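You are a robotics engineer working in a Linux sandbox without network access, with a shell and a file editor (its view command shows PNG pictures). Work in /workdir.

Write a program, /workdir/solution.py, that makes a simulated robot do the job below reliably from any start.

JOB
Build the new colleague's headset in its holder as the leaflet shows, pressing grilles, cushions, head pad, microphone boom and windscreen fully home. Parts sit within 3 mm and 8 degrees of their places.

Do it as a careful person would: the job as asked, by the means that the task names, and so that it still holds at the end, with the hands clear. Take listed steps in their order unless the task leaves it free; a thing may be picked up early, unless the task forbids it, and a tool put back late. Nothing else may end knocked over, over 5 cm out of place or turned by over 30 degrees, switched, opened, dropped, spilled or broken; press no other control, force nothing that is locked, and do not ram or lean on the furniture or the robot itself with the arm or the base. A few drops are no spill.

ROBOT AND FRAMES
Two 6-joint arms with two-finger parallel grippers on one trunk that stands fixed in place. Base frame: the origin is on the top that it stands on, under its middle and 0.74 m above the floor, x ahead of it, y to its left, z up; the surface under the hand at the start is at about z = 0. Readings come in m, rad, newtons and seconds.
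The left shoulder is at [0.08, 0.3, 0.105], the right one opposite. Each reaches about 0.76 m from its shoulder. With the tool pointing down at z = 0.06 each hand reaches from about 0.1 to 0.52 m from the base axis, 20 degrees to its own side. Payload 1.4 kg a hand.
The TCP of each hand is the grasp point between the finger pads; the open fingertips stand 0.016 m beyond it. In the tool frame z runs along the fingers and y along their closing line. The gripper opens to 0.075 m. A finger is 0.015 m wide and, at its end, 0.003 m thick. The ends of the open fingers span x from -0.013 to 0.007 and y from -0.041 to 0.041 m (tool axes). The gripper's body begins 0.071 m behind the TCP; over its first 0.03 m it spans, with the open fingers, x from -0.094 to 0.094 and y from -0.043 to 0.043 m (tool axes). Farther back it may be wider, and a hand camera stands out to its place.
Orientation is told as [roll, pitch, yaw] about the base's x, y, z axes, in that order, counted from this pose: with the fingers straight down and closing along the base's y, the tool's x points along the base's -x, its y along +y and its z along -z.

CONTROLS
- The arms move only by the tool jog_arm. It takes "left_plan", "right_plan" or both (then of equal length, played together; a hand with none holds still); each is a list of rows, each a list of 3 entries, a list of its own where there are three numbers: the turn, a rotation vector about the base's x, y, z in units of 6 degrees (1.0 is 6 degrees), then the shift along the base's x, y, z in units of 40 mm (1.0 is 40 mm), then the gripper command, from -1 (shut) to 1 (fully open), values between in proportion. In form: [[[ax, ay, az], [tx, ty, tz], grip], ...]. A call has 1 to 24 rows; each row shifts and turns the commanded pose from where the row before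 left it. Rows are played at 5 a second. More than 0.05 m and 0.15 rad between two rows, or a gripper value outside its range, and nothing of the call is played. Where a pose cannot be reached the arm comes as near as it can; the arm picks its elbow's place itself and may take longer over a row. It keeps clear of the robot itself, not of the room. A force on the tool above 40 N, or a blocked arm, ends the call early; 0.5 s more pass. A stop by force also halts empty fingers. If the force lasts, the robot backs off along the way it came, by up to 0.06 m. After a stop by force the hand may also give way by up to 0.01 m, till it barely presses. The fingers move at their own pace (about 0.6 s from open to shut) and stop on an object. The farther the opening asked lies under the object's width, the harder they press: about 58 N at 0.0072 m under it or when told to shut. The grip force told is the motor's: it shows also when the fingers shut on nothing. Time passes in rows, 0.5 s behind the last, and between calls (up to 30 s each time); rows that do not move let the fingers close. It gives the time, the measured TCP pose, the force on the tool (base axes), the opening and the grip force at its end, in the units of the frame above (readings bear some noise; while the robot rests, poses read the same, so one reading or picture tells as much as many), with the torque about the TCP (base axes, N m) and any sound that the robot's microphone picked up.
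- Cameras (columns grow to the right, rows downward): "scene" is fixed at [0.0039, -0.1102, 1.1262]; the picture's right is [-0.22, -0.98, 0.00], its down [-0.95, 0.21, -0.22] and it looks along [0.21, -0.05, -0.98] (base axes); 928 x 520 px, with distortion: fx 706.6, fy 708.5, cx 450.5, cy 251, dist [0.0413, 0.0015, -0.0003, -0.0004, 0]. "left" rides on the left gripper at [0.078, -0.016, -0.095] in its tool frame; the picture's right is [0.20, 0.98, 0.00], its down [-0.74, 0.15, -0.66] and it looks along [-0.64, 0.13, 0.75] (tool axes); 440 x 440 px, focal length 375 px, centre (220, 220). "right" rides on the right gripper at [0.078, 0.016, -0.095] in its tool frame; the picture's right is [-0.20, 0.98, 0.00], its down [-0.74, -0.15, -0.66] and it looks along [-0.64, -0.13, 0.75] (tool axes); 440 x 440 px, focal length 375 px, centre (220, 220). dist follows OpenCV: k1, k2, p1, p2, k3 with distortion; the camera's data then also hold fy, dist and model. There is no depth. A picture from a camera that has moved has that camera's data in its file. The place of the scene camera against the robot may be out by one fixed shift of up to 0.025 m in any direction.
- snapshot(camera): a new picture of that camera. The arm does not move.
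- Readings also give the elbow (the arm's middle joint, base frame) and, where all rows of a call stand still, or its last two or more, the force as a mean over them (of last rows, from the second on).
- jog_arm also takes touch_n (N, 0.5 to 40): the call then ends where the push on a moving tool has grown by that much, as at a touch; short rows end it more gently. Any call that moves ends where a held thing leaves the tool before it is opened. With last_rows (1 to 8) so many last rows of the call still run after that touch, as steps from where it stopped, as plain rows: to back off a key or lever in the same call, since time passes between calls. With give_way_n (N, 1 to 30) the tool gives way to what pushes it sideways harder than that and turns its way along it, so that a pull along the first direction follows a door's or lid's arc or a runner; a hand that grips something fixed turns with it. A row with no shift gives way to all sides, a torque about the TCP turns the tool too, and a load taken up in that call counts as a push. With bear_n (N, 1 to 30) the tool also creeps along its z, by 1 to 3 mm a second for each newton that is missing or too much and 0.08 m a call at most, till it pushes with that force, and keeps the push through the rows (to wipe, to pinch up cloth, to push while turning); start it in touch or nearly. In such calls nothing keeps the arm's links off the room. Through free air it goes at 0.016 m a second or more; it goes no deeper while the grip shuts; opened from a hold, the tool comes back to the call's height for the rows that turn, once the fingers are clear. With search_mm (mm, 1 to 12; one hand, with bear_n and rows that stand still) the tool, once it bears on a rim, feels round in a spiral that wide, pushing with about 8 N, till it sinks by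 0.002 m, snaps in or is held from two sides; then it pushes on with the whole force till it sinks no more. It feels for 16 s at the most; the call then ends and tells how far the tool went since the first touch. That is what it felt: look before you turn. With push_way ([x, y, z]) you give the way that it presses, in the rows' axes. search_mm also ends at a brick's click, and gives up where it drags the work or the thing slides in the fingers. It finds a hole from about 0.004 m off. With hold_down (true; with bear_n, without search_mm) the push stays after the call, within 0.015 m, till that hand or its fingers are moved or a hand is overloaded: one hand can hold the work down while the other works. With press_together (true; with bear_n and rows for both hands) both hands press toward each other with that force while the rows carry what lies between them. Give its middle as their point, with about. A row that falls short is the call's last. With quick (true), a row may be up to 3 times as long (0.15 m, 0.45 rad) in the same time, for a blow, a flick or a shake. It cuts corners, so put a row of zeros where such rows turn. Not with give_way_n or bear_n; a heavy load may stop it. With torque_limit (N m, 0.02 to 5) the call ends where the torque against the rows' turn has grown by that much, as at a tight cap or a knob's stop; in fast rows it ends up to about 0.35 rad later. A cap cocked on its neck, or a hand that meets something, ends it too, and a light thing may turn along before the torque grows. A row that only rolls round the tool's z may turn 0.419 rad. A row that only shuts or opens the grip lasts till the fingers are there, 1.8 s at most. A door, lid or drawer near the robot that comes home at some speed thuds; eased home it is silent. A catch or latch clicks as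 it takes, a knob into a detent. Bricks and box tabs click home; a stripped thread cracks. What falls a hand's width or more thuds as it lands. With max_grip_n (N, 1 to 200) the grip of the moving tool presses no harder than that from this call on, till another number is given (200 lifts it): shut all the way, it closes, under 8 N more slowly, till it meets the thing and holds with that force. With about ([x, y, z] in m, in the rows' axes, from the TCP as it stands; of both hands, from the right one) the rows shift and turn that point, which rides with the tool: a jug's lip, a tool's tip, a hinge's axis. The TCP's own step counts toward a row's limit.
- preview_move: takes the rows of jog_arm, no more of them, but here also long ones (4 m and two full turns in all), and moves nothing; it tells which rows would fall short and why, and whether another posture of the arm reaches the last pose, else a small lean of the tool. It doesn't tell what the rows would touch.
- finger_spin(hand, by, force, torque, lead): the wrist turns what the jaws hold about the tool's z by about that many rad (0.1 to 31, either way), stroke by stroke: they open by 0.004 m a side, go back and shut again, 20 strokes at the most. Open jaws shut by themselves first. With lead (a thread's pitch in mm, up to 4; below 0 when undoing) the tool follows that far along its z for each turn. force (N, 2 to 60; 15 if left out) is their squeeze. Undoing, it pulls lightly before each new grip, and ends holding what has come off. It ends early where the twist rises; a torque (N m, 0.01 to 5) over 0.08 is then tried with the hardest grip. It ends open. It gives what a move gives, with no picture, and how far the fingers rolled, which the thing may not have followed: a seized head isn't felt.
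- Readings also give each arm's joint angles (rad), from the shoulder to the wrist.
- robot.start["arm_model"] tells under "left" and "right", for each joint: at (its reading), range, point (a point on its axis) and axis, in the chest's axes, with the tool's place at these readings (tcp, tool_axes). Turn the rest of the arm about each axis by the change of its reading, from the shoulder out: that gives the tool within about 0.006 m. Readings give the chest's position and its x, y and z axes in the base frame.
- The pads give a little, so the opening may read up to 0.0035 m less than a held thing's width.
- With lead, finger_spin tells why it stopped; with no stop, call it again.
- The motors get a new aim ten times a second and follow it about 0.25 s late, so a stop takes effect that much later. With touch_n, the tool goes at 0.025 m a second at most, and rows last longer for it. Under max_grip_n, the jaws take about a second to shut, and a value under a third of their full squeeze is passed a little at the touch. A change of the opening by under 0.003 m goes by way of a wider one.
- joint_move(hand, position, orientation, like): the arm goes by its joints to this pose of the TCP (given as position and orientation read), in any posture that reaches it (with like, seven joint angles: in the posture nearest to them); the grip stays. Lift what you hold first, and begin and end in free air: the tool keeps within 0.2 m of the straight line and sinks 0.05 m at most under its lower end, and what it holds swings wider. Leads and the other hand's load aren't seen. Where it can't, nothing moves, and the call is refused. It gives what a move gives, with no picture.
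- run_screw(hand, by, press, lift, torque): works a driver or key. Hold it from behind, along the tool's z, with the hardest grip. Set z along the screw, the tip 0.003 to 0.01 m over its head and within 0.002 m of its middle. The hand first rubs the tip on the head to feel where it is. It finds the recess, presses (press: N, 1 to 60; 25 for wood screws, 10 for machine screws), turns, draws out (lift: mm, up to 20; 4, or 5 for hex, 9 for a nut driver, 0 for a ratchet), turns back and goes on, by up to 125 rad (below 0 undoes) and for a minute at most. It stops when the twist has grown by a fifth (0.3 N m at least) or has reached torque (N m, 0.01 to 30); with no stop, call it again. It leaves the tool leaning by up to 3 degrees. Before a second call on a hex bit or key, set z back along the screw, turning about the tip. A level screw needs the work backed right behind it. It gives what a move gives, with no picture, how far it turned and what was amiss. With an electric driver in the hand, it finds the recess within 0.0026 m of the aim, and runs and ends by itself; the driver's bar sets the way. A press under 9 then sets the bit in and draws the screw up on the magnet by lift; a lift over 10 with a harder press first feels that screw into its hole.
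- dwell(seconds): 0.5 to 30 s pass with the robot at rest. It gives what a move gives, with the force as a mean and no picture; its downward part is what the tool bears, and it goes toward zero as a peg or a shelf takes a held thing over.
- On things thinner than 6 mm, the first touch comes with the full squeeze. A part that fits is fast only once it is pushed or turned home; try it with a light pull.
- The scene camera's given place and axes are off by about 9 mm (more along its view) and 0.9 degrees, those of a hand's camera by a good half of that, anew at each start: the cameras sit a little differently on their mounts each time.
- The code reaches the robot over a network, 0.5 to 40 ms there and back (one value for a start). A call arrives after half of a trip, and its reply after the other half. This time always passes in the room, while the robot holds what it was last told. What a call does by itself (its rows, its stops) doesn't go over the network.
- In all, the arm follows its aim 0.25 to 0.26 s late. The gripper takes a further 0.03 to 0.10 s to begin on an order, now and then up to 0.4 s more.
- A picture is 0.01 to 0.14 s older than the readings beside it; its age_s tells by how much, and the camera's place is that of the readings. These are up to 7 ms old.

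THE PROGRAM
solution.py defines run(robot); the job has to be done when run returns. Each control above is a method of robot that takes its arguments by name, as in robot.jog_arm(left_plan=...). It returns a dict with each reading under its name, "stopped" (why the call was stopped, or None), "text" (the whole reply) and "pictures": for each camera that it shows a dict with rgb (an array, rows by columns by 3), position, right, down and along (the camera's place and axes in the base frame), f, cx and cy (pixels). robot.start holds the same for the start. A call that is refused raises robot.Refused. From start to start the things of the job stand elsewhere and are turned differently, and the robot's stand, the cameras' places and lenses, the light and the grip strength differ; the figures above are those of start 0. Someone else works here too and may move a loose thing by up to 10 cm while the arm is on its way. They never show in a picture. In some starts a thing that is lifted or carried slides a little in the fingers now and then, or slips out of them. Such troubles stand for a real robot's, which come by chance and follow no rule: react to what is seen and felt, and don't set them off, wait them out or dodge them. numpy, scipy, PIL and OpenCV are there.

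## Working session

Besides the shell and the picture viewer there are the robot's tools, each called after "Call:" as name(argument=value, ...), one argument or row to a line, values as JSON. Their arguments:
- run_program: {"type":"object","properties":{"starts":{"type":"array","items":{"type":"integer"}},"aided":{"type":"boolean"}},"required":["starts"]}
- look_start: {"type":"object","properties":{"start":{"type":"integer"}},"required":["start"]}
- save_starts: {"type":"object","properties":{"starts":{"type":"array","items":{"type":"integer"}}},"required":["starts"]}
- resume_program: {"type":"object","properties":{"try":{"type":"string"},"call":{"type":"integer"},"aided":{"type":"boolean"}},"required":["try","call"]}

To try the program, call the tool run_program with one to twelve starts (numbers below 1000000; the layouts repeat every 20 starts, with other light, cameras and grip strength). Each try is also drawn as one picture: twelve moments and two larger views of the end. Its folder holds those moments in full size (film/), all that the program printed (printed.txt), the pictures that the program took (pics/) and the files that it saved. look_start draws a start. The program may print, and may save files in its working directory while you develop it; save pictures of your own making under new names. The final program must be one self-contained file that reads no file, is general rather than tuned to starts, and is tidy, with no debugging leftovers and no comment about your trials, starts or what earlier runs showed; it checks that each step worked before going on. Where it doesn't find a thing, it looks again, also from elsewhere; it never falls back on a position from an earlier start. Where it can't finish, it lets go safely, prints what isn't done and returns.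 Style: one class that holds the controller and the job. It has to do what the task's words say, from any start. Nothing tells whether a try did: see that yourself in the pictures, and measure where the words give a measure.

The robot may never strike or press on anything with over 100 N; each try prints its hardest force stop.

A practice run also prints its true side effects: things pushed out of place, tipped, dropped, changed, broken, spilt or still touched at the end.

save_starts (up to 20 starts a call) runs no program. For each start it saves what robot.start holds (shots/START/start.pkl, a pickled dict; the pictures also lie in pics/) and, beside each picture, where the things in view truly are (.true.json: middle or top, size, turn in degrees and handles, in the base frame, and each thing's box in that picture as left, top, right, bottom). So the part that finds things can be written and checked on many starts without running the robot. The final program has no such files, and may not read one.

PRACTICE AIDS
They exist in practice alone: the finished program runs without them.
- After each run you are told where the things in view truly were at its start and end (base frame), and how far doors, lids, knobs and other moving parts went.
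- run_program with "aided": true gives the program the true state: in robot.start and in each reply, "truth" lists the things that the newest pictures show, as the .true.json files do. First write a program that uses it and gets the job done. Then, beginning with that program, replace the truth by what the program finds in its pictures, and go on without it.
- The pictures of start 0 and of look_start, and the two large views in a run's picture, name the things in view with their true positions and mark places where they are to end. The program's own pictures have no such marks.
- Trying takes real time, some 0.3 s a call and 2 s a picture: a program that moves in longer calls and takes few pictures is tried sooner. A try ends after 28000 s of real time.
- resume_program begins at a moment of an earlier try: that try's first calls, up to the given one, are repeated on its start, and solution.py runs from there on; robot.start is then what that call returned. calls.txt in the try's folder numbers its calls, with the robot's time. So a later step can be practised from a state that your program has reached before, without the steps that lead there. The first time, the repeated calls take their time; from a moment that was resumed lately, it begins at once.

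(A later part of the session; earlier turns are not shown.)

```bash
cd /workdir && wc -l src/*.py && cat mk.sh && cat src/1_geometry.py src/2_shapes.py
```

```text
  120 src/1_geometry.py
  277 src/2_shapes.py
  319 src/3_pictures.py
  370 src/4_control.py
  211 src/5_seeing.py
  277 src/6_handling.py
  201 src/7_building.py
    4 src/9_run.py
 1779 total
cat src/[0-9]*.py > headset.py
"""Builds the headset in its holder, step by step as the leaflet shows."""
import re
from types import SimpleNamespace as Record

import cv2
import numpy as np
from scipy.ndimage import grey_opening
from scipy.sparse.csgraph import dijkstra
from scipy.spatial.transform import Rotation

MM = 1e-3
DEG = np.pi / 180
UP = np.array([0.0, 0.0, 1.0])
DOWN = np.diag([-1.0, 1.0, -1.0, 1.0])


# ---------------------------------------------------------------- poses (4 x 4, also stacked)

def pose(p=(0, 0, 0), R=np.eye(3)):
    p = np.asarray(p, float)
    T = np.zeros(np.broadcast_shapes(p.shape[:-1], R.shape[:-2]) + (4, 4))
    T[..., :3, :3], T[..., :3, 3], T[..., 3, 3] = R, p, 1
    return T


def turn(vector):
    vector = np.array(vector, float)
    return Rotation.from_rotvec(vector.reshape(-1, 3)).as_matrix().reshape(vector.shape + (3,))


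def spun(axis, angles):
    return pose(R=turn(np.multiply.outer(angles, np.eye(3)[axis])))


def flat(x, y, yaw=0.0, z=0.0):
    return pose(np.stack(np.broadcast_arrays(x, y, z), -1)) @ spun(2, yaw)


def heading(T):
    return np.arctan2(T[..., 1, 0], T[..., 0, 0])


def inverse(T):
    R = np.swapaxes(T[..., :3, :3], -1, -2)
    return pose(-(R @ T[..., :3, 3:])[..., 0], R)


def carry(T, points):
    return np.asarray(points, float) @ np.swapaxes(T[..., :3, :3], -1, -2) + T[..., None, :3, 3]


def shifted(T, way):
    return pose(T[..., :3, 3] + way, T[..., :3, :3])


def nudge(T, step):
    """T shifted by step[:3] and turned about its own origin by step[3:], in the outer axes."""
    return pose(T[..., :3, 3] + step[..., :3], turn(step[..., 3:]) @ T[..., :3, :3])


def step_between(A, B):
    R = B[..., :3, :3] @ np.swapaxes(A[..., :3, :3], -1, -2)
    vector = Rotation.from_matrix(R.reshape(-1, 3, 3)).as_rotvec().reshape(R.shape[:-1])
    return np.concatenate([B[..., :3, 3] - A[..., :3, 3], vector], -1)


def distance(A, B):
    return np.linalg.norm(A[..., :3, 3] - B[..., :3, 3], axis=-1)


def spread(shift, angle):
    """The covariance of a nudge with these deviations along and about the three axes."""
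    return np.diag(np.square(np.r_[np.broadcast_to(shift, 3), np.broadcast_to(angle, 3)]))


# ---------------------------------------------------------------- kinematics

JOINTS = [0, 1, 3, 4, 5, 6]
SHOULDER_OFFSET, WRIST_OFFSET, WRIST = 0.02, 0.0739, (-0.0441, 0.0, -0.1663)


def arm_model(given, chest):
    axis = np.array(given["axis"])[JOINTS]
    return Record(at=np.array(given["at"])[JOINTS], limits=np.array(given["range"])[JOINTS],
                  point=np.array(given["point"])[JOINTS] + chest, axis=axis / np.linalg.norm(axis, axis=1)[:, None],
                  tool=pose(np.add(given["tcp"], chest), Rotation.from_matrix(given["tool_axes"]).as_matrix().T))


def forward(model, q):
    """The tool's pose, a point on each joint's axis and the Jacobian at these joint angles."""
    R, t, points, axes = np.eye(3), np.zeros(np.shape(q)[:-1] + (3,)), [], []
    for point, axis, angle in zip(model.point, model.axis, np.moveaxis(q - model.at, -1, 0)):
        K = np.cross(np.eye(3), axis)
        points.append(R @ point + t)
        R = R @ (np.eye(3) + np.multiply.outer(np.sin(angle), K) + np.multiply.outer(1 - np.cos(angle), K @ K))
        axes.append(R @ axis)
        t = points[-1] - R @ point
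    tool, points, axes = pose(t, R) @ model.tool, np.stack(points, -2), np.stack(axes, -2)
    jacobian = np.concatenate([np.cross(axes, tool[..., None, :3, 3] - points), axes], -1)
    return Record(tool=tool, points=points, axes=axes, jacobian=np.swapaxes(jacobian, -1, -2))


def backward(model, T, offsets=0.0):
    """Joint readings for tool poses, and how far they stay from the joints' limits (below 0: out of reach)."""
    upper, fore = np.diff(model.point[1:4], axis=0)
    crook = model.at[1] + model.at[2] - np.arctan2(np.hypot(*fore[:2]), fore[2])
    upper, fore = np.linalg.norm(upper), np.linalg.norm(fore)
    mirror = np.diag([1, np.sign(model.axis[0, 2]), 1, 1])
    T = mirror @ shifted(T, -np.r_[model.point[0, :2], model.point[1, 2]]) @ mirror
    x, y, z = np.moveaxis(carry(T, [WRIST])[..., 0, :], -1, 0)
    yaw = np.arctan2(y, x)
    R = spun(2, -yaw) @ T
    pitch = np.arctan2(R[..., 0, 2], R[..., 2, 2]) % (2 * np.pi)
    r, z = np.hypot(x, y) - SHOULDER_OFFSET - WRIST_OFFSET * np.sin(pitch), z - WRIST_OFFSET * np.cos(pitch)
    bend = np.arccos(np.clip((r * r + z * z - upper ** 2 - fore ** 2) / (2 * upper * fore), -1, 1))
    shoulder = np.arctan2(r, z) - np.arctan2(fore * np.sin(bend), upper + fore * np.cos(bend))
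    q = np.stack([yaw, shoulder, bend + crook, pitch - shoulder - bend - crook,
                  np.arccos(np.clip(R[..., 1, 2], -1, 1)), np.arctan2(R[..., 1, 0], R[..., 1, 1])], -1) - offsets
    room = np.minimum(q - model.limits[:, 0], model.limits[:, 1] - q).min(-1)
    return q, np.minimum(room, (bend - 0.2) / 2)


# ---------------------------------------------------------------- shapes (given in mm)

# A tone is the mix of log red, green and blue that is higher inside a piece than around it.
TONES = {"dark": (-.4, -.4, -.4), "light": (.4, .4, .4), "warm": (2, 0, -2), "green": (-1, 2, -1),
         "blue": (-1.5, 0, 1.5), "red": (1.5, -1.5, 0), "orange": (1, 0, -1), "any": (0, 0, 0)}


def piece(points, tone, layer, facing=None):
    """A convex piece. Pieces of one layer merge, a higher layer hides a lower one. With facing
    (a direction and a cosine) it shows only from that side."""
    return Record(points=np.asarray(points, float) * MM, tone=tone, layer=layer, facing=facing)


def placed(shape, T, lift=0):
    return [Record(points=carry(T, p.points), tone=p.tone, layer=p.layer + lift,
                   facing=p.facing and (T[:3, :3] @ p.facing[0], p.facing[1])) for p in shape]


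def box(xs, ys, zs):
    return np.array([(x, y, z) for x in xs for y in ys for z in zs], float)


def rounded_box(xs, ys, zs, radius):
    sides = box(*[(-1, 1)] * 3)
    ways = box(*[(0, 1)] * 3)[1:]
    return np.vstack([box(xs, ys, zs) + sides * radius * (way / np.linalg.norm(way) - 1) for way in ways])


def lathe(profile, centre=(0, 0, 0), axis=2, sides=48):
    """The rings (radius, height) of a round body."""
    a = np.arange(sides) * 2 * np.pi / sides
    rings = [np.c_[r * np.cos(a), r * np.sin(a), np.full(sides, h)] for r, h in profile]
    return np.roll(np.vstack(rings), axis - 2, axis=1) + centre


def ring(radius, z=0, centre=(0, 0, 0), count=12):
    return lathe([(radius, z)], centre, sides=count)


def finger_shape(opening):
    tip = [(6, .1, 16), (-6, .1, 16), (6.2, 2.9, 16), (-6, 2, 16)]
    mid = [(7.2, 0, -11), (6.4, 7.6, -11), (-28.5, .7, -11), (-28.5, 3, -11)]
    top = [(10, 1, -38), (6.9, 18.5, -38), (-52.5, 2.7, -38), (-52.5, 10, -38)]
    root = [(14, 0, -52), (14, 21, -52), (-90, 0, -52), (-90, 10, -52)]
    return [piece((np.array(points) + (0, opening / 2 / MM, 0)) * (1, side, 1), tone, 1)
            for side in (-1, 1) for points, tone in ((tip + mid, "dark"), (mid + top, "dark"), (top + root, None))]


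# The holder's frame has its origin on the table midway between the cups; x points to the band's top.
CUP = 50
BAND = np.array([(35.4, 58.2), (53.9, 69), (78.1, 77), (103.4, 80.1), (117.4, 78), (131.9, 70.8),
                 (144.3, 58.2), (150.9, 43.8), (152.7, 30.3)])
BAND = np.r_[BAND, BAND[::-1] * (1, -1)]
PLATE_SHAPE = [piece(rounded_box((-35.7, 169.3), (-99.8, 99.8), (0, 30), 2.5), "warm", 1)]


def frame_shape():
    """The headset's band and the socket for the boom."""
    shape = [piece(box((-46.6, -25), (CUP - 7.5, CUP + 7.5), (31.1, 43.5)), "dark", 2),
             piece(lathe([(3, -46.6)], (0, CUP, 37), axis=0, sides=24), "light", 3, ((-1, 0, 0), 0.2))]
    for a, b in zip(BAND, BAND[1:]):
        across = (b - a)[::-1] * (1, -1) * 2.3 / np.linalg.norm(b - a)
        shape.append(piece([(*(p + k * across), z) for p in (a, b) for k in (-1, 1) for z in (30.4, 51.4)], "dark", 2))
    return shape


def cup_shape(side, depth):
    """A cup; depth counts the parts in it, which hide more and more of it."""
    shape = [piece(lathe([(28.8, 30), (28.8, 44.3)]), "dark", 2), piece(lathe([(25.5, 44), (25.5, 50)]), "dark", 2)]
    if depth < 3:
        shape += [piece(lathe([(25.5, 50)]), "light", 3), piece(lathe([(22.3, 50)]), "dark", 4)]
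        for T in spun(2, np.arange(45, 360, 90) * DEG):
            shape += [piece(carry(T, box((18.4, 22.6), (-2.6, 2.6), (50,))), "light", 7),
                      piece(carry(T, box((15.9, 18.4), (-2.6, 2.6), (46,))), "light", 6)]
    if depth < 2:
        x, y = (8.4, 12.4) if side > 0 else (6.9, 12.9)
        for k in (-1, 1):
            shape += [piece(box((k * x, k * (x + 3)), (-8, 8), (36.9,)), "light", 5, ((.3 * k, 0, .95), 0.8)),
                      piece(box((-5, 5), (k * y, k * (y + 3)), (36.9,)), "light", 5, ((0, .3 * k, .95), 0.8))]
        shape.append(piece(ring(3, 34.2, count=16), "green" if side > 0 else "blue", 5, (UP, 0.7)))
    return placed(shape, pose((0, side * CUP * MM, 0)))


# The cups' walls in segments, to tell which of them stand between a camera and a part.
CUP_WALLS = [piece(carry(T, box(xs, ys, (40, 50))), None, 1) for side in (-1, 1)
             for xs, ys, first, pitch in (((22.3, 25.5), (-4.5, 4.5), 0, 20), ((17.5, 22.6), (-2.6, 2.6), 45, 90))
             for T in flat(0, side * CUP, np.arange(first, 360, pitch) * DEG)]


def grille_shape():
    holes = np.vstack([ring(4.71 * k, 0, count=max(6 * k, 1)) for k in range(4)])
    return [piece(lathe([(25.6, 0), (25.5, 8.5), (23.7, 10)]), "any", 1), piece(ring(19.5, count=48), "any", 2, (-UP, 0.2))] + [
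        piece(ring(1.24, 10, hole, 10), "dark", 2, (UP, 0.2)) for hole in holes]


def line(xs, y, z):
    return box(np.linspace(*xs, 6), np.atleast_1d(y), (z,))


HOLDER_MARKS = [("pale", box((60, 90, 120), (-35, 0, 35), (30,))),
                ("dark", np.r_[ring(22, 46, (0, CUP, 0), 8), ring(22, 46, (0, -CUP, 0), 8)]),
                ("thing", line((-25, 155), (-90, 90), 30)), ("pale", box((-25, -10, 5, 20), (-8, 8), (30,))),
                ("near dark", np.c_[BAND, np.full(len(BAND), 42)]),
                ("not thing", np.r_[line((-25, 155), (-125, 125), 0), box((-65,), (-80, -40, 0, 80), (0,))])]

# The leaflet's frame has its origin at the middle of its lower edge; x points behind it.
LEAFLET_FACE = spun(1, 30 * DEG)
LEAFLET_SHAPE = [piece(carry(LEAFLET_FACE, box((0, 2), (-210, 210), (0, 305))), "any", 1)]
LEAFLET_MARKS = [(colour, carry(LEAFLET_FACE, box((0,), ys, zs))) for colour, ys, zs in (
    ("pale", np.linspace(-150, 150, 6), (20, 45, 100, 200)), ("pale", (-195,), (15, 40, 70, 110, 170, 240)),
    ("pale", (195,), (15, 40, 70, 110, 170, 240)), ("not pale", (-228, 228), (10, 30, 60, 100, 150)))]
LEAFLET_MARKS.append(("table", box((-18,), (-200, -175, -150, -125, 125, 150, 175, 200), (0,))))


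PADS, TIPS = np.array([0, 0, 0.012]), np.array([0, 0, 0.016])
RAKE_TILTS = np.radians([-30, 0, 20, 32, 42, 49, 54, 58, 61])
TILTS = np.radians([0, 8, -8, 16, -16, 24, -24, 31])


def part_kind(name, size, shape, marks, pinch, width, yaws=(0,), spins=(0,), sides=(0,), lying=False):
    """A kind of part. Its frame lies at the middle of its foot, or on its axis (x) where it lies on its side.
    marks: the colours that give it away; pinch: where the fingers' ends take it; width: how wide it is there;
    yaws: the turns that look different; spins: the turns about its axis that change nothing;
    sides: the turns of the hand from which it may be taken."""
    size = np.array(size) * MM
    raised = np.outer(4 * np.cos(TILTS) + 6 * abs(np.sin(TILTS)) - 4, UP)
    grips = pose((pinch + raised) * MM) @ spun(2, np.radians(sides))[:, None] @ spun(1, -TILTS) @ DOWN @ pose(-PADS)
    return Record(name=name, size=size, shape=shape, marks=marks, grips=grips.reshape(-1, 4, 4), width=width * MM,
                  wide=min(width + 22, 75) * MM, ajar=(1.12 * width + 1.1) * MM, pinch=np.array(pinch) * MM,
                  yaws=np.radians(yaws), spins=spun(0 if lying else 2, np.radians(spins)), lying=lying,
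                  round=size[0] == size[1], rest=size[2] / 2 * lying, nose=size * (lying / 2, 0, 0),
                  middle=pose((0, 0, size[2] / 2 * (not lying))), hover=(size[2] + 0.03) * UP)


ANY_TURN, HALF_TURN, ANY_ROLL = range(0, 360, 10), (0, 180), range(-60, 61, 10)
BOARD = part_kind(
    "radio board", (24, 16, 11),
    [piece(box((-12, 12), (-8, 8), (0, 2)), "green", 1), piece(box((-7.35, 7.35), (-5.75, 5.75), (2, 10.6)), "green", 1),
     piece(box((-7.35, 7.35), (-5.75, 5.75), (10.6,)), "light", 2, (UP, 0.1)),
     piece(box((-12, 12), (-8, 8), (0,)), "any", 2, (-UP, 0.1))],
    [("green", ring(4, 8)), ("table", ring(24))], (-2, 0, 10), 12, range(0, 180, 20), HALF_TURN)
BATTERY = part_kind(
    "battery", (25, 13, 11), [piece(rounded_box((-12.5, 12.5), (-6.5, 6.5), (0, 11), 1.5), "blue", 1)],
    [("blue", ring(4, 7)), ("table", ring(24))], (-2, 0, 10), 13, range(0, 180, 20), HALF_TURN)
SPEAKER = part_kind(
    "speaker", (36, 36, 11),
    [piece(lathe([(18, .9), (18, 9.3), (17.5, 11)]), "any", 1), piece(ring(15.6, 11.2, count=48), "orange", 2, (UP, 0.1))],
    [("orange", np.r_[ring(6, 11), ring(12, 11)]), ("not orange", ring(20, 11)), ("table", ring(31))],
    (0, 0, 10), 36, spins=ANY_TURN)
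GRILLE = part_kind(
    "grille", (51, 51, 10), grille_shape(),
    [("grey", ring(20, 10)), ("table", ring(37)), ("thing", ring(8, 10)), ("not orange", ring(8, 10))],
    (0, 0, 7.5), 51, range(0, 60, 15), ANY_TURN)
CUSHION = part_kind(
    "cushion", (58, 58, 26),
    [piece(lathe([(28.7, 0), (29, 4), (29, 18), (28.3, 22), (25.7, 25), (22, 26)]), "dark", 1),
     piece(ring(26, count=48), "any", 2, (-UP, 0.2))],
    [("dark", ring(22, 20)), ("table", ring(47)), ("not dark", ring(36))], (0, 0, 14), 58, spins=ANY_TURN)
PAD = part_kind(
    "head pad", (52, 23, 24),
    [piece(box((-25.6, 25.6), (0, 11.5), (21.5, 24)), "any", 2), piece(box((-25.6, 25.6), (8.4, 11.5), (1, 24)), "any", 2),
     piece(box((-25.6, 25.6), (0, 11.5), (24,)), "any", 3, (UP, 0.1)),
     piece(rounded_box((-26, 26), (-11.5, 2.5), (0, 23.6), 3.6), "red", 2)],
    [("red", line((-20, 20), -6, 22)), ("not red", line((-20, 20), 6, 24)), ("thing", line((-20, 20), 6, 24)),
     ("table", np.r_[line((-24, 24), (-30, 30), 0), box((-42, 42), (-8, 8), (0,))])], (0, 0, 13), 23, ANY_TURN, sides=HALF_TURN)
BOOM = part_kind(
    "microphone boom", (129, 12, 12),
    [piece(lathe([(1.7, 50.4), (1.7, 61.3), (0.6, 63.7)], axis=0, sides=16), "warm", 1),
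     piece(lathe([(3.8, 22.4), (5.9, 26.2), (5.9, 50.4)], axis=0, sides=24), "dark", 2),
     piece(lathe([(3.1, -43.3), (3.1, 22.4)], axis=0, sides=16), "warm", 2),
     piece(lathe([(4.1, -66.4), (6, -64), (6, -46.3), (4, -43.3)], axis=0, sides=24), "warm", 2)],
    [("dark", line((29, 47), 0, 0)), ("table", line((-60, 50), (-17, 17), -3)), ("near thing", line((-60, 10), 0, 0)),
     ("not dark", line((-60, -44), 0, 2)), ("table", box((-78, 76), (-4, 4), (-3,)))],
    (34, 0, 0.5), 12, range(0, 360, 5), ANY_ROLL, HALF_TURN, lying=True)
WINDSCREEN = part_kind(
    "windscreen", (30, 23, 23),
    [piece(lathe([(3.2, -15), (6.8, -13), (9.4, -10), (10.8, -6), (11.2, -1), (10.8, 5), (10.5, 10), (8.8, 14.2)],
                 axis=0, sides=32), "orange", 1),
     piece(lathe([(6, 14.2)], axis=0, sides=24), "dark", 2, ((1, 0, 0), 0.25))],
    [("orange", ring(6, 2)), ("not orange", ring(20)), ("table", ring(29, -8))],
    (0, 0, -2), 22.5, range(0, 360, 30), ANY_ROLL, HALF_TURN, lying=True)
KINDS = (BOARD, BATTERY, SPEAKER, GRILLE, CUSHION, PAD, BOOM, WINDSCREEN)

# What tells how a part lies: the colours at points on it, and the way that these face (None: every way).
BOARD.faces = [("green", ring(3, 5), None)]
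BATTERY.faces = [("blue", line((-8, 8), 0, 5.5), None), ("not plain", line((-8, 8), 0, 11), UP), ("plain", line((-8, 8), 0, 0), -UP),
                 *[("plain", line((-8, 8), 6.5 * k, 5.5), (0, k, 0)) for k in (-1, 1)]]
SPEAKER.faces = [("thing", ring(12, 5), None), ("orange", ring(10, 11), UP), ("not orange", ring(10), -UP)]
GRILLE.faces = [("thing", ring(18, 5), None), ("not dark", ring(21, 10), UP), ("not dark", ring(22), -UP),
                ("not orange", ring(8, 5), None)]
CUSHION.faces = [("dark", ring(22, 13), None)]
PAD.faces = [("red", line((-20, 20), -11.5, 12), (0, -1, 0)), ("not red", line((-20, 20), 11.5, 12), (0, 1, 0)),
             ("red", line((-20, 20), -5, 24), UP), ("not red", line((-20, 20), 6, 24), UP), ("red", line((-20, 20), -5, 0), -UP)]
BOOM.faces = [("dark", line((29, 47), 0, 0), None), ("not dark", line((-60, -48), 0, 0), None)]
WINDSCREEN.faces = [("orange", line((-8, 8), 0, 0), None)]


def step(kind, place, stroke, forces, poke=None, yaw=0, way=-UP, lean=45, leeway=20, wobble=0):
    """place, yaw: a part's seat in the holder's frame; stroke, way: how far and which way it goes in; forces: the
    pushes (N) to try in turn; lean: how far the hand may lean there; leeway: how far the part may have slid in the
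    fingers; wobble: by how much a stuck part is rocked. Parts that snap in have a poke: where on them the
    fingertips can press, and how far apart."""
    x, y, z = np.array(place) * MM
    return Record(kind=kind, seat=flat(x, y, yaw * DEG, z), stroke=stroke * MM, way=np.array(way, float), forces=forces,
                  snaps=poke is not None, poke=poke and np.array(poke) * MM, lean=lean * DEG, leeway=leeway * MM,
                  wobble=wobble * DEG)


GENTLY, FIRMLY = (0, 2, 4), (0, 3, 6, 9, 12, 15, 18, 21)
STEPS = [*[step(kind, (0, y, 34), 3, GENTLY, yaw=90, lean=12, leeway=3) for kind, y in ((BOARD, CUP), (BATTERY, -CUP))],
         *[step(SPEAKER, (0, y, 46), 4, GENTLY, lean=26) for y in (CUP, -CUP)],
         *[step(GRILLE, (0, y, 50), 7, FIRMLY, (0, 0, 10, 6)) for y in (CUP, -CUP)],
         *[step(CUSHION, (0, y, 44.3), 16, FIRMLY, (0, 0, 26, 42)) for y in (CUP, -CUP)],
         step(PAD, (147.2, 0, 32), 19.5, FIRMLY, (0, 5, 24, 4), yaw=-90),
         step(BOOM, (-97.2, CUP, 37), 13.5, FIRMLY, (-71, 0, -4, 2), way=(1, 0, 0), lean=62),
         step(WINDSCREEN, (-159, CUP, 37), 20, (0, 3, 5, *[7] * 5, *[10] * 6), (-19, 0, -4, 2), way=(1, 0, 0), wobble=4.5)]


# ---------------------------------------------------------------- room taken by things

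def solid(T, size, rounding=0.0):
    """A box around T whose upright edges are rounded."""
    return Record(back=inverse(T), half=np.array(size) / 2 - (rounding, rounding, 0), rounding=rounding)


TRUNK = [solid(pose(), (0.11, 0.11, 0.16), 0.055), solid(pose((-0.04, 0, 0.3)), (0.14, 0.07, 0.5))]


FOOT_PLATE = np.array([80, 205, 6])


def part_solid(kind, T):
    return solid(T @ kind.middle, kind.size, kind.size[0] / 2 * kind.round)


def gaps(solids, points):
    """The distance of each point from the nearest solid."""
    least = np.full(points.shape[:-1], 1.0)
    for s in solids:
        x, y, z = np.moveaxis(abs(points @ s.back[:3, :3].T + s.back[:3, 3]) - s.half, -1, 0)
        side = np.hypot(np.maximum(x, 0), np.maximum(y, 0)) + np.minimum(np.maximum(x, y), 0) - s.rounding
        least = np.minimum(least, np.hypot(np.maximum(side, 0), np.maximum(z, 0)) + np.minimum(np.maximum(side, z), 0))
    return least


def hand_balls(side, opening):
    """Balls (x, y, z, radius) in the tool's frame: those of the fingers, and those of the rest of the hand."""
    rows = ((4.5, -4.5, 2, 14.5, 1.5), (4.5, -10, 3, 9, 2), (4, -15, 4, 3, 2.4), (3.5, -20, 4, -4, 2.8), (3, -25, 5, -11, 3.4),
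            (2, -31, 4, -18, 4.6), (2, -36, 5, -26, 6), (1, -45, 4, -35, 8), (0, -56, 4, -45, 10))
    finger = np.array([(x, radius + opening / 2 / MM, z, radius) for front, back, count, z, thick in rows
                       for x, radius in np.linspace((front, thick), (back, max(1.5, thick / 2)), count)]) * MM
    body = [(x, y, -78, 22) for x in (-78, -44, -10) for y in (-24, 24)]
    body += [(78, 16 * side, -95, 27), (35, 8 * side, -112, 14), (-44, 0, -120, 40), (-44, 0, -165, 40)]
    return np.r_[finger, finger * (1, -1, 1, 1)], np.array(body) * MM


def link_balls(points):
    """Balls along an arm's links, from the foot to the wrist, given the points on its joints' axes."""
    centres = [points[..., a, :] * (1 - t) + points[..., a + 1, :] * t
               for a, ts in ((0, (-0.7, 0)), (1, (0, 0.2, 0.4, 0.6, 0.8)), (2, (0, 0.25, 0.5, 0.75)), (3, (0, 1))) for t in ts]
    return np.stack(centres, -2), np.array([42, 48, 52, 35, 35, 35, 40, 50, 45, 42, 42, 45, 42]) * MM


def arm_balls(model, side, q):
    """Centres and radii of the balls that make up a whole arm, the fingers as one."""
    state, body = forward(model, q), np.r_[hand_balls(side, 0)[1], [(-0.015, 0, -0.025, 0.05)]]
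    links, radii = link_balls(state.points)
    return np.r_[links, carry(state.tool, body[:, :3])], np.r_[radii, body[:, 3]]


def part_balls(kind):
    radius = kind.size[1:].min() / 2
    spans = [np.linspace(-1, 1, int(np.ceil(half / radius))) * (half - radius) for half in kind.size / 2]
    centres = carry(kind.middle, box(*spans))
    return np.c_[centres, np.full(len(centres), radius)]
```

```bash
cd /workdir && cat src/3_pictures.py
```

```text
# ---------------------------------------------------------------- pictures

def view_of(picture):
    axes = Rotation.from_matrix(np.c_[picture["right"], picture["down"], picture["along"]]).as_matrix()
    rgb = picture["rgb"].astype(np.float32)
    return Record(rgb=rgb, f=np.array([picture["f"], picture.get("fy", picture["f"])]),
                  centre=np.array([picture["cx"], picture["cy"]]) - 0.5, k=picture.get("dist", [0])[0],
                  camera=pose(picture["position"], axes), hidden=np.zeros(rgb.shape[:2], bool), colours=None)


def pixels(view, points):
    """Pixels of points given in the camera's frame."""
    u = points[..., :2] / np.maximum(points[..., 2:], 0.01)
    return u * (1 + view.k * np.minimum((u * u).sum(-1, keepdims=True), 1)) * view.f + view.centre


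def grown(mask, by):
    return cv2.dilate(mask.astype(np.uint8), np.ones((2 * by + 1,) * 2, np.uint8)) > 0


def paint(view, shape, T):
    """Per pixel the highest layer of a shape that stands at T in the camera's frame."""
    image = np.zeros(view.hidden.shape, np.uint8)
    for p in sorted(shape, key=lambda p: p.layer):
        seen = carry(T, p.points)
        if seen[:, 2].max() > 0.01:
            uv = np.clip(pixels(view, seen), -3000, 3000)
            cv2.fillConvexPoly(image, cv2.convexHull(np.int32(np.round(uv * 16))), int(p.layer), shift=4)
    return image


def colours(view):
    """Masks of the colours in a picture, judged against the bluish table around each pixel."""
    if view.colours is None:
        r, g, b = np.log(cv2.GaussianBlur(view.rgb, (0, 0), 0.7) + 6).transpose(2, 0, 1)
        mix = np.dstack([r - b, g - (r + b) / 2, (r + g + b) / 3])
        some = mix[::4, ::4][mix[::4, ::4, 2] >= min(3.9, mix[::4, ::4, 2].max())]
        table = np.median(some[some[:, 0] <= np.percentile(some[:, 0], 15)], 0)
        small = cv2.resize(mix - table, None, fx=0.25, fy=0.25, interpolation=cv2.INTER_AREA).astype(np.float32)
        around = np.zeros_like(small)
        for tolerance in (0.12, 0.07, 0.07, 0.07):
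            weight = (abs(small - around) < (tolerance, 0.07, 0.7)).all(2).astype(np.float32)
            near, far = ([cv2.GaussianBlur(v, (0, 0), blur) for v in (small * weight[..., None], weight)] for blur in (4, 15))
            around = (near[0] + 0.05 * far[0]) / (near[1] + 0.05 * far[1] + 1e-5)[..., None]
        warm, green, light = (mix - table - cv2.resize(around, mix.shape[1::-1])).transpose(2, 0, 1)
        masks = {"table": (abs(warm) < 0.11) & (abs(green) < 0.08) & (light > -0.7),
                 "green": green > 0.15, "blue": warm < -0.2, "dark": light < -0.4,
                 "orange": (warm > 0.65) & (green > -0.12 - 0.1 * warm), "red": (warm > 0.5) & (green < -0.12 - 0.1 * warm),
                 "grey": (warm > 0.11) & (warm < 0.55) & (abs(green) < 0.12) & (abs(light + 0.1) < 0.5),
                 "pale": (warm > 0.15) & (warm < 0.75) & (abs(green) < 0.12) & (light > -0.55)}
        masks["thing"], masks["plain"] = ~masks["table"], ~grown(~masks["blue"], 2)
        masks["blue"] = ~grown(~grown(masks["blue"], 3), 3)
        view.colours = {**masks, **{"not " + k: ~v for k, v in masks.items()},
                        **{"near " + k: grown(masks[k], 1) for k in ("dark", "thing")}}
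    return view.colours


def shows(view, colour, points):
    """For points in the base frame: 1 where the picture has this colour, 0 where not, NaN where it can't tell."""
    seen = (points - view.camera[:3, 3]) @ view.camera[:3, :3]
    uv = np.round(pixels(view, seen)).astype(int)
    u, v = np.moveaxis(np.clip(uv, 0, np.array(view.hidden.shape[::-1]) - 1), -1, 0)
    blind = (u != uv[..., 0]) | (v != uv[..., 1]) | (seen[..., 2] < 0.03) | view.hidden[v, u]
    return np.where(blind, np.nan, colours(view)[colour][v, u])


def match(view, marks, places, least, unseen=0.5, top=0.0):
    """How well a picture shows marks at places (rows of x, y, z, yaw); what falls under least gets 0.
    What should lie around a thing is, behind it, looked for over its top."""
    score, live, eye = np.ones(len(places)), np.arange(len(places)), view.camera[:3, 3]
    for colour, points in marks:
        x, y, z, yaw = places[live].T[..., None]
        c, s, (px, py, pz) = np.cos(yaw), np.sin(yaw), points.T * MM
        px, py = c * px - s * py, s * px + c * py
        if top and colour.startswith(("table", "not")):
            pz = np.where(px * (x - eye[0]) + py * (y - eye[1]) > 0, top, pz)
        seen = shows(view, colour, np.stack([x + px, y + py, z + pz], -1))
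        share = np.nan_to_num(seen, nan=unseen).mean(1)
        score[live] *= np.nan_to_num(seen, nan=0.85).mean(1) ** 2 if colour == "table" else share
        live = live[score[live] >= least]
    return score * (score >= least)


def peaks(places, score, radius):
    """The separate best places, each as the mean of the nearly as good ones around it, with its score."""
    places, score, found = places[score > 0], score[score > 0], []
    while len(score):
        best = score.argmax()
        off = places - places[best]
        off[:, 3] = (off[:, 3] + np.pi) % (2 * np.pi) - np.pi
        near = np.hypot(*off[:, :2].T) < radius
        x, y, z, yaw = places[best] + off[near & (score > 0.9 * score[best]) & (abs(off[:, 3]) < 0.4)].mean(0)
        found.append((flat(x, y, yaw, z), score[best]))
        places, score = places[~near], score[~near]
    return found


def spot(view, marks, cells, yaws, least, z=0.0, top=0.0):
    """The poses where a picture shows these marks. The first mark is looked for over the given cells."""
    colour, points = marks[0]
    key = points.mean(0) * MM
    cells = cells[shows(view, "thing" if len(yaws) == 1 else colour, cells + (z + key[2]) * UP + (
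        points[0] * MM - key) * (len(yaws) == 1)) == 1]
    places = (cells[:, None] - carry(spun(2, yaws), [key * (1, 1, 0)])[:, 0] + z * UP).reshape(-1, 3)
    places = np.c_[places, np.tile(yaws, len(cells))]
    return peaks(places, match(view, marks, places, least, top=top), 0.035)


def spot_parts(view, kind, cells, least):
    long = kind.size[0] > 2 * kind.size[1]
    if long:
        cells = cells[np.nansum(shows(view, "table", cells[:, None] + ring(32, count=4) * MM), 1) >= 2]
    return spot(view, kind.marks, cells, kind.yaws if long else np.zeros(1), least, kind.rest, kind.size[2] - kind.rest)


# ---------------------------------------------------------------- fitting outlines

AROUND = np.r_[[(0, 0, 0)], ring(3.5, count=6)] * MM


def outline(view, shape, T):
    """Visible points on the outlines of a shape at T in the camera's frame, with their outward normals."""
    eye = inverse(T)[:3, 3]
    shape = [p for p in shape if p.facing is None or
             np.dot(p.facing[0], eye - p.points[0]) > p.facing[1] * np.linalg.norm(eye - p.points[0])]
    found = [np.zeros((0, 9))]
    for p in shape:
        seen = carry(T, p.points)
        if p.tone is None or seen[:, 2].min() < 0.015:
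            continue
        uv = pixels(view, seen)
        a = cv2.convexHull(uv.astype(np.float32), returnPoints=False).ravel()
        b = np.roll(a, -1)
        run = uv[b] - uv[a]
        length = np.hypot(*run.T) + 1e-9
        ends = np.cumsum(length)
        s = np.arange(1.5, min(ends[-1], 4000) * (ends[-1] > 10), 3)
        k = np.searchsorted(ends, s)
        t = 1 - (ends[k] - s) / length[k]
        t = (t * seen[a[k], 2] / (t * seen[a[k], 2] + (1 - t) * seen[b[k], 2]))[:, None]
        found.append(np.c_[p.points[a[k]] * (1 - t) + p.points[b[k]] * t, run[k, ::-1] * (1, -1) / length[k, None],
                           np.tile((*TONES[p.tone], p.layer), (len(k), 1))])
    found = np.vstack(found)
    uv = pixels(view, carry(T, found[:, :3]))
    inside = ((uv > 4) & (uv < np.array(view.hidden.shape[::-1]) - 5)).all(1)
    found, uv, layers = found[inside], uv[inside], paint(view, shape, T)
    inner, outer = (tuple(np.int32(np.round(uv + side * found[:, 3:5])).T[::-1]) for side in (-1, 2))
    found = found[(layers[inner] <= found[:, 8]) & (layers[outer] < found[:, 8]) & ~view.hidden[inner]]
    return Record(points=found[:, :3], normal=found[:, 3:5], tone=found[:, 5:8])


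def nearest_edges(view, uv, edge, width):
    """For each outline point the offset along its normal to the likeliest edge in the picture, and its worth."""
    reach = int(np.clip(2.5 * width, 3, 30))
    s = np.arange(-2 * reach - 5, 2 * reach + 6) / 2
    across = (uv[:, None] + s[None, :, None] * edge.normal[:, None]).astype(np.float32)
    along = (edge.normal[:, None, ::-1] * (1, -1)).astype(np.float32)
    colour = sum(cv2.remap(view.rgb, across + k * along, None, cv2.INTER_LINEAR, borderMode=cv2.BORDER_REPLICATE)
                 for k in (-1, 0, 1)) / 3
    glossy = (edge.tone == TONES["blue"]).all(1)
    colour[glossy] = grey_opening(colour[glossy], (1, 9, 1))  # wipes out thin highlights
    tone = np.einsum("nsc,nc->ns", np.log(colour + 10), edge.tone)
    gate = np.where(edge.tone.any(1)[:, None], np.clip((tone[:, :-10] - tone[:, 10:]) / 0.2, 0, 1), 0.7)
    level = (colour[:, :-10] + colour[:, 10:]).mean(2) / 2 + 25
    slope, s = np.linalg.norm(colour[:, 6:-4] - colour[:, 4:-6], axis=2) / level, s[6:-6]
    left, mid, right = slope[:, :-2], slope[:, 1:-1], slope[:, 2:]
    worth = (mid >= left) * (mid > right) * gate[:, 1:-1] * mid ** 2 / (mid ** 2 + 0.12 ** 2)
    best = (worth * np.sqrt(mid) * np.exp(-0.5 * (s / width) ** 2)).argmax(1)
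    left, mid, right, worth = (v[np.arange(len(best)), best] for v in (left, mid, right, worth))
    return s[best] + np.clip(0.25 * (right - left) / np.maximum(2 * mid - left - right, 1e-6), -.5, .5), worth


def fit(view, shape, guess, prior, start, widths):
    """Fits a shape's outline to a picture, in the camera's frame. prior is the covariance of a nudge of guess,
    widths are the rounds' search widths in pixels. Gives the pose, what the picture tells of it and the
    share of the outline that lies on edges."""
    T, stiffness = start, np.linalg.inv(prior)
    for width in widths:
        edge = outline(view, shape, T)
        if len(edge.points) < 12:
            return Record(pose=T, information=np.zeros((6, 6)), support=0.0, count=0, surprise=0.0)
        lever = edge.points @ T[:3, :3].T
        seen = lever + T[:3, 3]
        across = edge.normal * view.f / seen[:, 2:]
        pull = np.c_[across, -(across * seen[:, :2]).sum(1) / seen[:, 2]]
        J = np.c_[pull, np.cross(lever, pull)]
        offset, worth = nearest_edges(view, pixels(view, seen), edge, width)
        away, step = step_between(guess, T), np.zeros(6)
        for scale in (width, 0.7 * width, 0.5 * width):
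            weight = worth / (1 + ((offset - J @ step) / scale) ** 2) ** 2 / (2 + width ** 2)
            information = J.T @ (J * weight[:, None])
            step = np.linalg.solve(information + stiffness, J.T @ (weight * offset) - stiffness @ away)
        T = nudge(T, step)
    hit = worth * np.exp(-0.5 * ((offset - J @ step) / 0.8) ** 2)
    return Record(pose=T, information=information, support=hit.sum() / (len(hit) + 8), count=len(hit),
                  surprise=(away + step) @ stiffness @ (away + step))


def edge_doubt(view, shape, T):
    """The covariance that edges lying a little off give to the fitted pose of a shape near T."""
    points = carry(T, np.vstack([p.points for p in shape]))
    ray, radius = points.mean(0), np.linalg.norm(np.ptp(points, axis=0)) / 3
    share = 0.3 * np.linalg.norm(ray) / view.f[0] / radius
    return spread(0.00015, share) + np.outer(*[np.r_[ray * share, 0, 0, 0]] * 2)


def best_fit(view, shape, guess, prior, starts, first_width):
    """The best fit from several starting poses."""
    widths = np.geomspace(max(first_width, 2), 1.3, 3 + int(first_width / 3))
    found = max((fit(view, shape, guess, prior, start, widths) for start in starts), key=lambda f: f.support)
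    return fit(view, shape, guess, prior, found.pose, (1.2, 1.2))


def free_fit(view, shape, T, doubt, first_width):
    """Fits a shape near T in the base frame, where the covariance doubt is given too."""
    back = inverse(view.camera)
    axes = np.kron(np.eye(2), back[:3, :3])
    return best_fit(view, shape, back @ T, axes @ doubt @ axes.T, [back @ T], first_width)


def laid_flat(view, T, height):
    """A pose in the camera's frame as the level pose at this height that looks the same."""
    T, eye = view.camera @ T, view.camera[:3, 3]
    return flat(*(eye + (T[:3, 3] - eye) * (height - eye[2]) / (T[2, 3] - eye[2]))[:2], heading(T), height)


def fit_part(view, kind, T):
    """Fits a part that was spotted at T, whichever way it is turned. Its score also asks for table around it."""
    def tried(start):
        found = free_fit(view, kind.shape, start, spread((0.006, 0.006, 0.004), (0.03, 0.03, 0.3)),
                         0.004 * view.f[0] / distance(view.camera, T))
        body = paint(view, kind.shape, found.pose) > 0
        around = grown(body, 4) & ~grown(body, 2) & ~view.hidden
        table, apart = (colours(view)[c][around].sum() / (around.sum() + 1) for c in ("table", "not " + kind.marks[0][0]))
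        found.score = found.support * apart * (1 + table) / 2 * (found.count + 8) / (found.count + 20)
        found.shown = np.isfinite(shows(view, "table", carry(view.camera @ found.pose, part_balls(kind)[:, :3]))).mean()
        found.shown *= (body & ~view.hidden).sum() / (body.sum() + 1)
        return found

    fits = [tried(T @ spun(2, yaw)) for yaw in ([0] if kind.size[0] > 2 * kind.size[1] else kind.yaws)]
    best = max(fits, key=lambda f: f.score)
    if 0.12 < best.support < 0.55:
        fits += map(tried, shifted(laid_flat(view, best.pose, kind.rest), 2 * AROUND))
    return max(fits, key=lambda f: f.score)


# ---------------------------------------------------------------- parts that lie anyhow

def edge_map(view, known):
    """By the direction of its normal (in eight steps) and by pixel: whether an edge runs near, other than known ones."""
    rgb = cv2.GaussianBlur(view.rgb, (0, 0), 0.8)
    dy, dx = np.gradient(rgb, axis=(0, 1)) / (rgb.mean(2, keepdims=True) + 25)
    slope = ((dx + 1j * dy) ** 2).sum(2)
    worth = abs(slope) / (abs(slope) + 0.06 ** 2) * ~known
    maps = [cv2.blur(cv2.dilate(worth * np.maximum(np.cos(np.angle(slope) - k * np.pi / 4), 0) ** 3, np.ones((6, 6))), (3, 3))
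            for k in range(8)]
    return np.pad(np.where(view.hidden, 0.4, maps), ((0, 0), (1, 1), (1, 1)), constant_values=0.4)


def attitudes(kind):
    """Turns about a part's middle: those that give its outline all its looks, and those that leave these much the same."""
    pitch = min(15, 0.5 / kind.size[0])
    axes = np.vstack([spun(2, np.linspace(0, np.pi * (2 if rise else 1), 1 + int((360 if rise else 180) * np.cos(rise) / pitch),
                                          endpoint=False)) @ spun(1, -rise) for rise in np.radians(np.arange(0, 91, pitch))])
    if kind.round or kind.lying:
        return axes @ spun(1, np.pi / 2 * kind.round), spun(1, np.radians([0, 180]))
    return ((axes[:, None] @ spun(0, np.radians([0, 30, 60]))).reshape(-1, 4, 4),
            (spun(0, np.radians([0, 90, 180, 270]))))


def rough_poses(views, kind, cells):
    """Poses of a part's middle, at some of these cells, whose outline lies on edges in all views; the best first."""
    hull = [piece(carry(inverse(kind.middle), np.vstack([p.points for p in kind.shape])) / MM, "any", 1)]
    turns, found = attitudes(kind)[0], []
    scores = np.ones((len(turns), len(cells)), np.float32)
    for view in views:
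        back, bare = inverse(view.camera), Record(**{**vars(view), "hidden": np.zeros_like(view.hidden)})
        seen = carry(back, cells).astype(np.float32)
        middle = seen[np.isfinite(shows(view, "table", cells))].mean(0)
        for score, R in zip(scores, back[:3, :3] @ turns[:, :3, :3]):
            edge = outline(bare, hull, pose(middle, R))
            some = np.linspace(0, len(edge.points), 20 * (len(edge.points) > 0), endpoint=False).astype(int)
            way = np.round(np.arctan2(*edge.normal[some].T[::-1]) * 8 / np.pi).astype(int) % 8
            uv = np.clip(pixels(view, seen[:, None] + np.float32(edge.points[some] @ R.T)) + 1.5, 0, len(view.rgb) + 1).astype(int)
            score *= view.edges[way, uv[..., 1], uv[..., 0]].sum(1) / 20 + 0.1
    best = np.argpartition(-scores, min(400, scores.size - 1), None)[:400]
    for turn_number, cell in zip(*np.unravel_index(best[(-scores.flat[best]).argsort()], scores.shape)):
        T = shifted(turns[turn_number], cells[cell])
        near = [other for other in found if distance(T, other) < 0.015]
        if len(near) < 3 and all(np.linalg.norm(step_between(T, other) * (60, 60, 60, 2, 2, 2)) > 1 for other in near):
            found.append(T)
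    return found


def likeness(view, kind, T):
    """The share of the points on a part at T that show their due colours, on the face where it is least."""
    shares = [1.0]
    for colour, points, facing in kind.faces:
        points = carry(T, points * MM)
        toward = view.camera[:3, 3] - points.mean(0)
        if facing is None or T[:3, :3] @ facing @ toward > 0.4 * np.linalg.norm(toward):
            shares.append(np.nan_to_num(shows(view, colour, points), nan=0.8).mean())
    return min(shares)


def fit_in_views(views, kind, T):
    """Fits a part near T to several views at once. Its score tells how well outline and colours agree."""
    for width in (6, 3):
        doubt, fits = spread(0.0007 * width, 0.03 * width), []
        for view in views:
            fits.append(free_fit(view, kind.shape, T, doubt, width))
            axes = np.kron(np.eye(2), view.camera[:3, :3])
            doubt = np.linalg.inv(np.linalg.inv(doubt) + axes @ fits[-1].information @ axes.T) + spread(0.0015, 0.02)
            T = view.camera @ fits[-1].pose
    shares = [(f.support, likeness(view, kind, view.camera @ f.pose)) for f, view in zip(fits, views)]
    support, colour = np.average(shares, 0, [f.count + 10 for f in fits])
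    return Record(kind=kind, pose=T, score=support * (0.2 + 0.8 * colour), sure=True, shares=shares)
```

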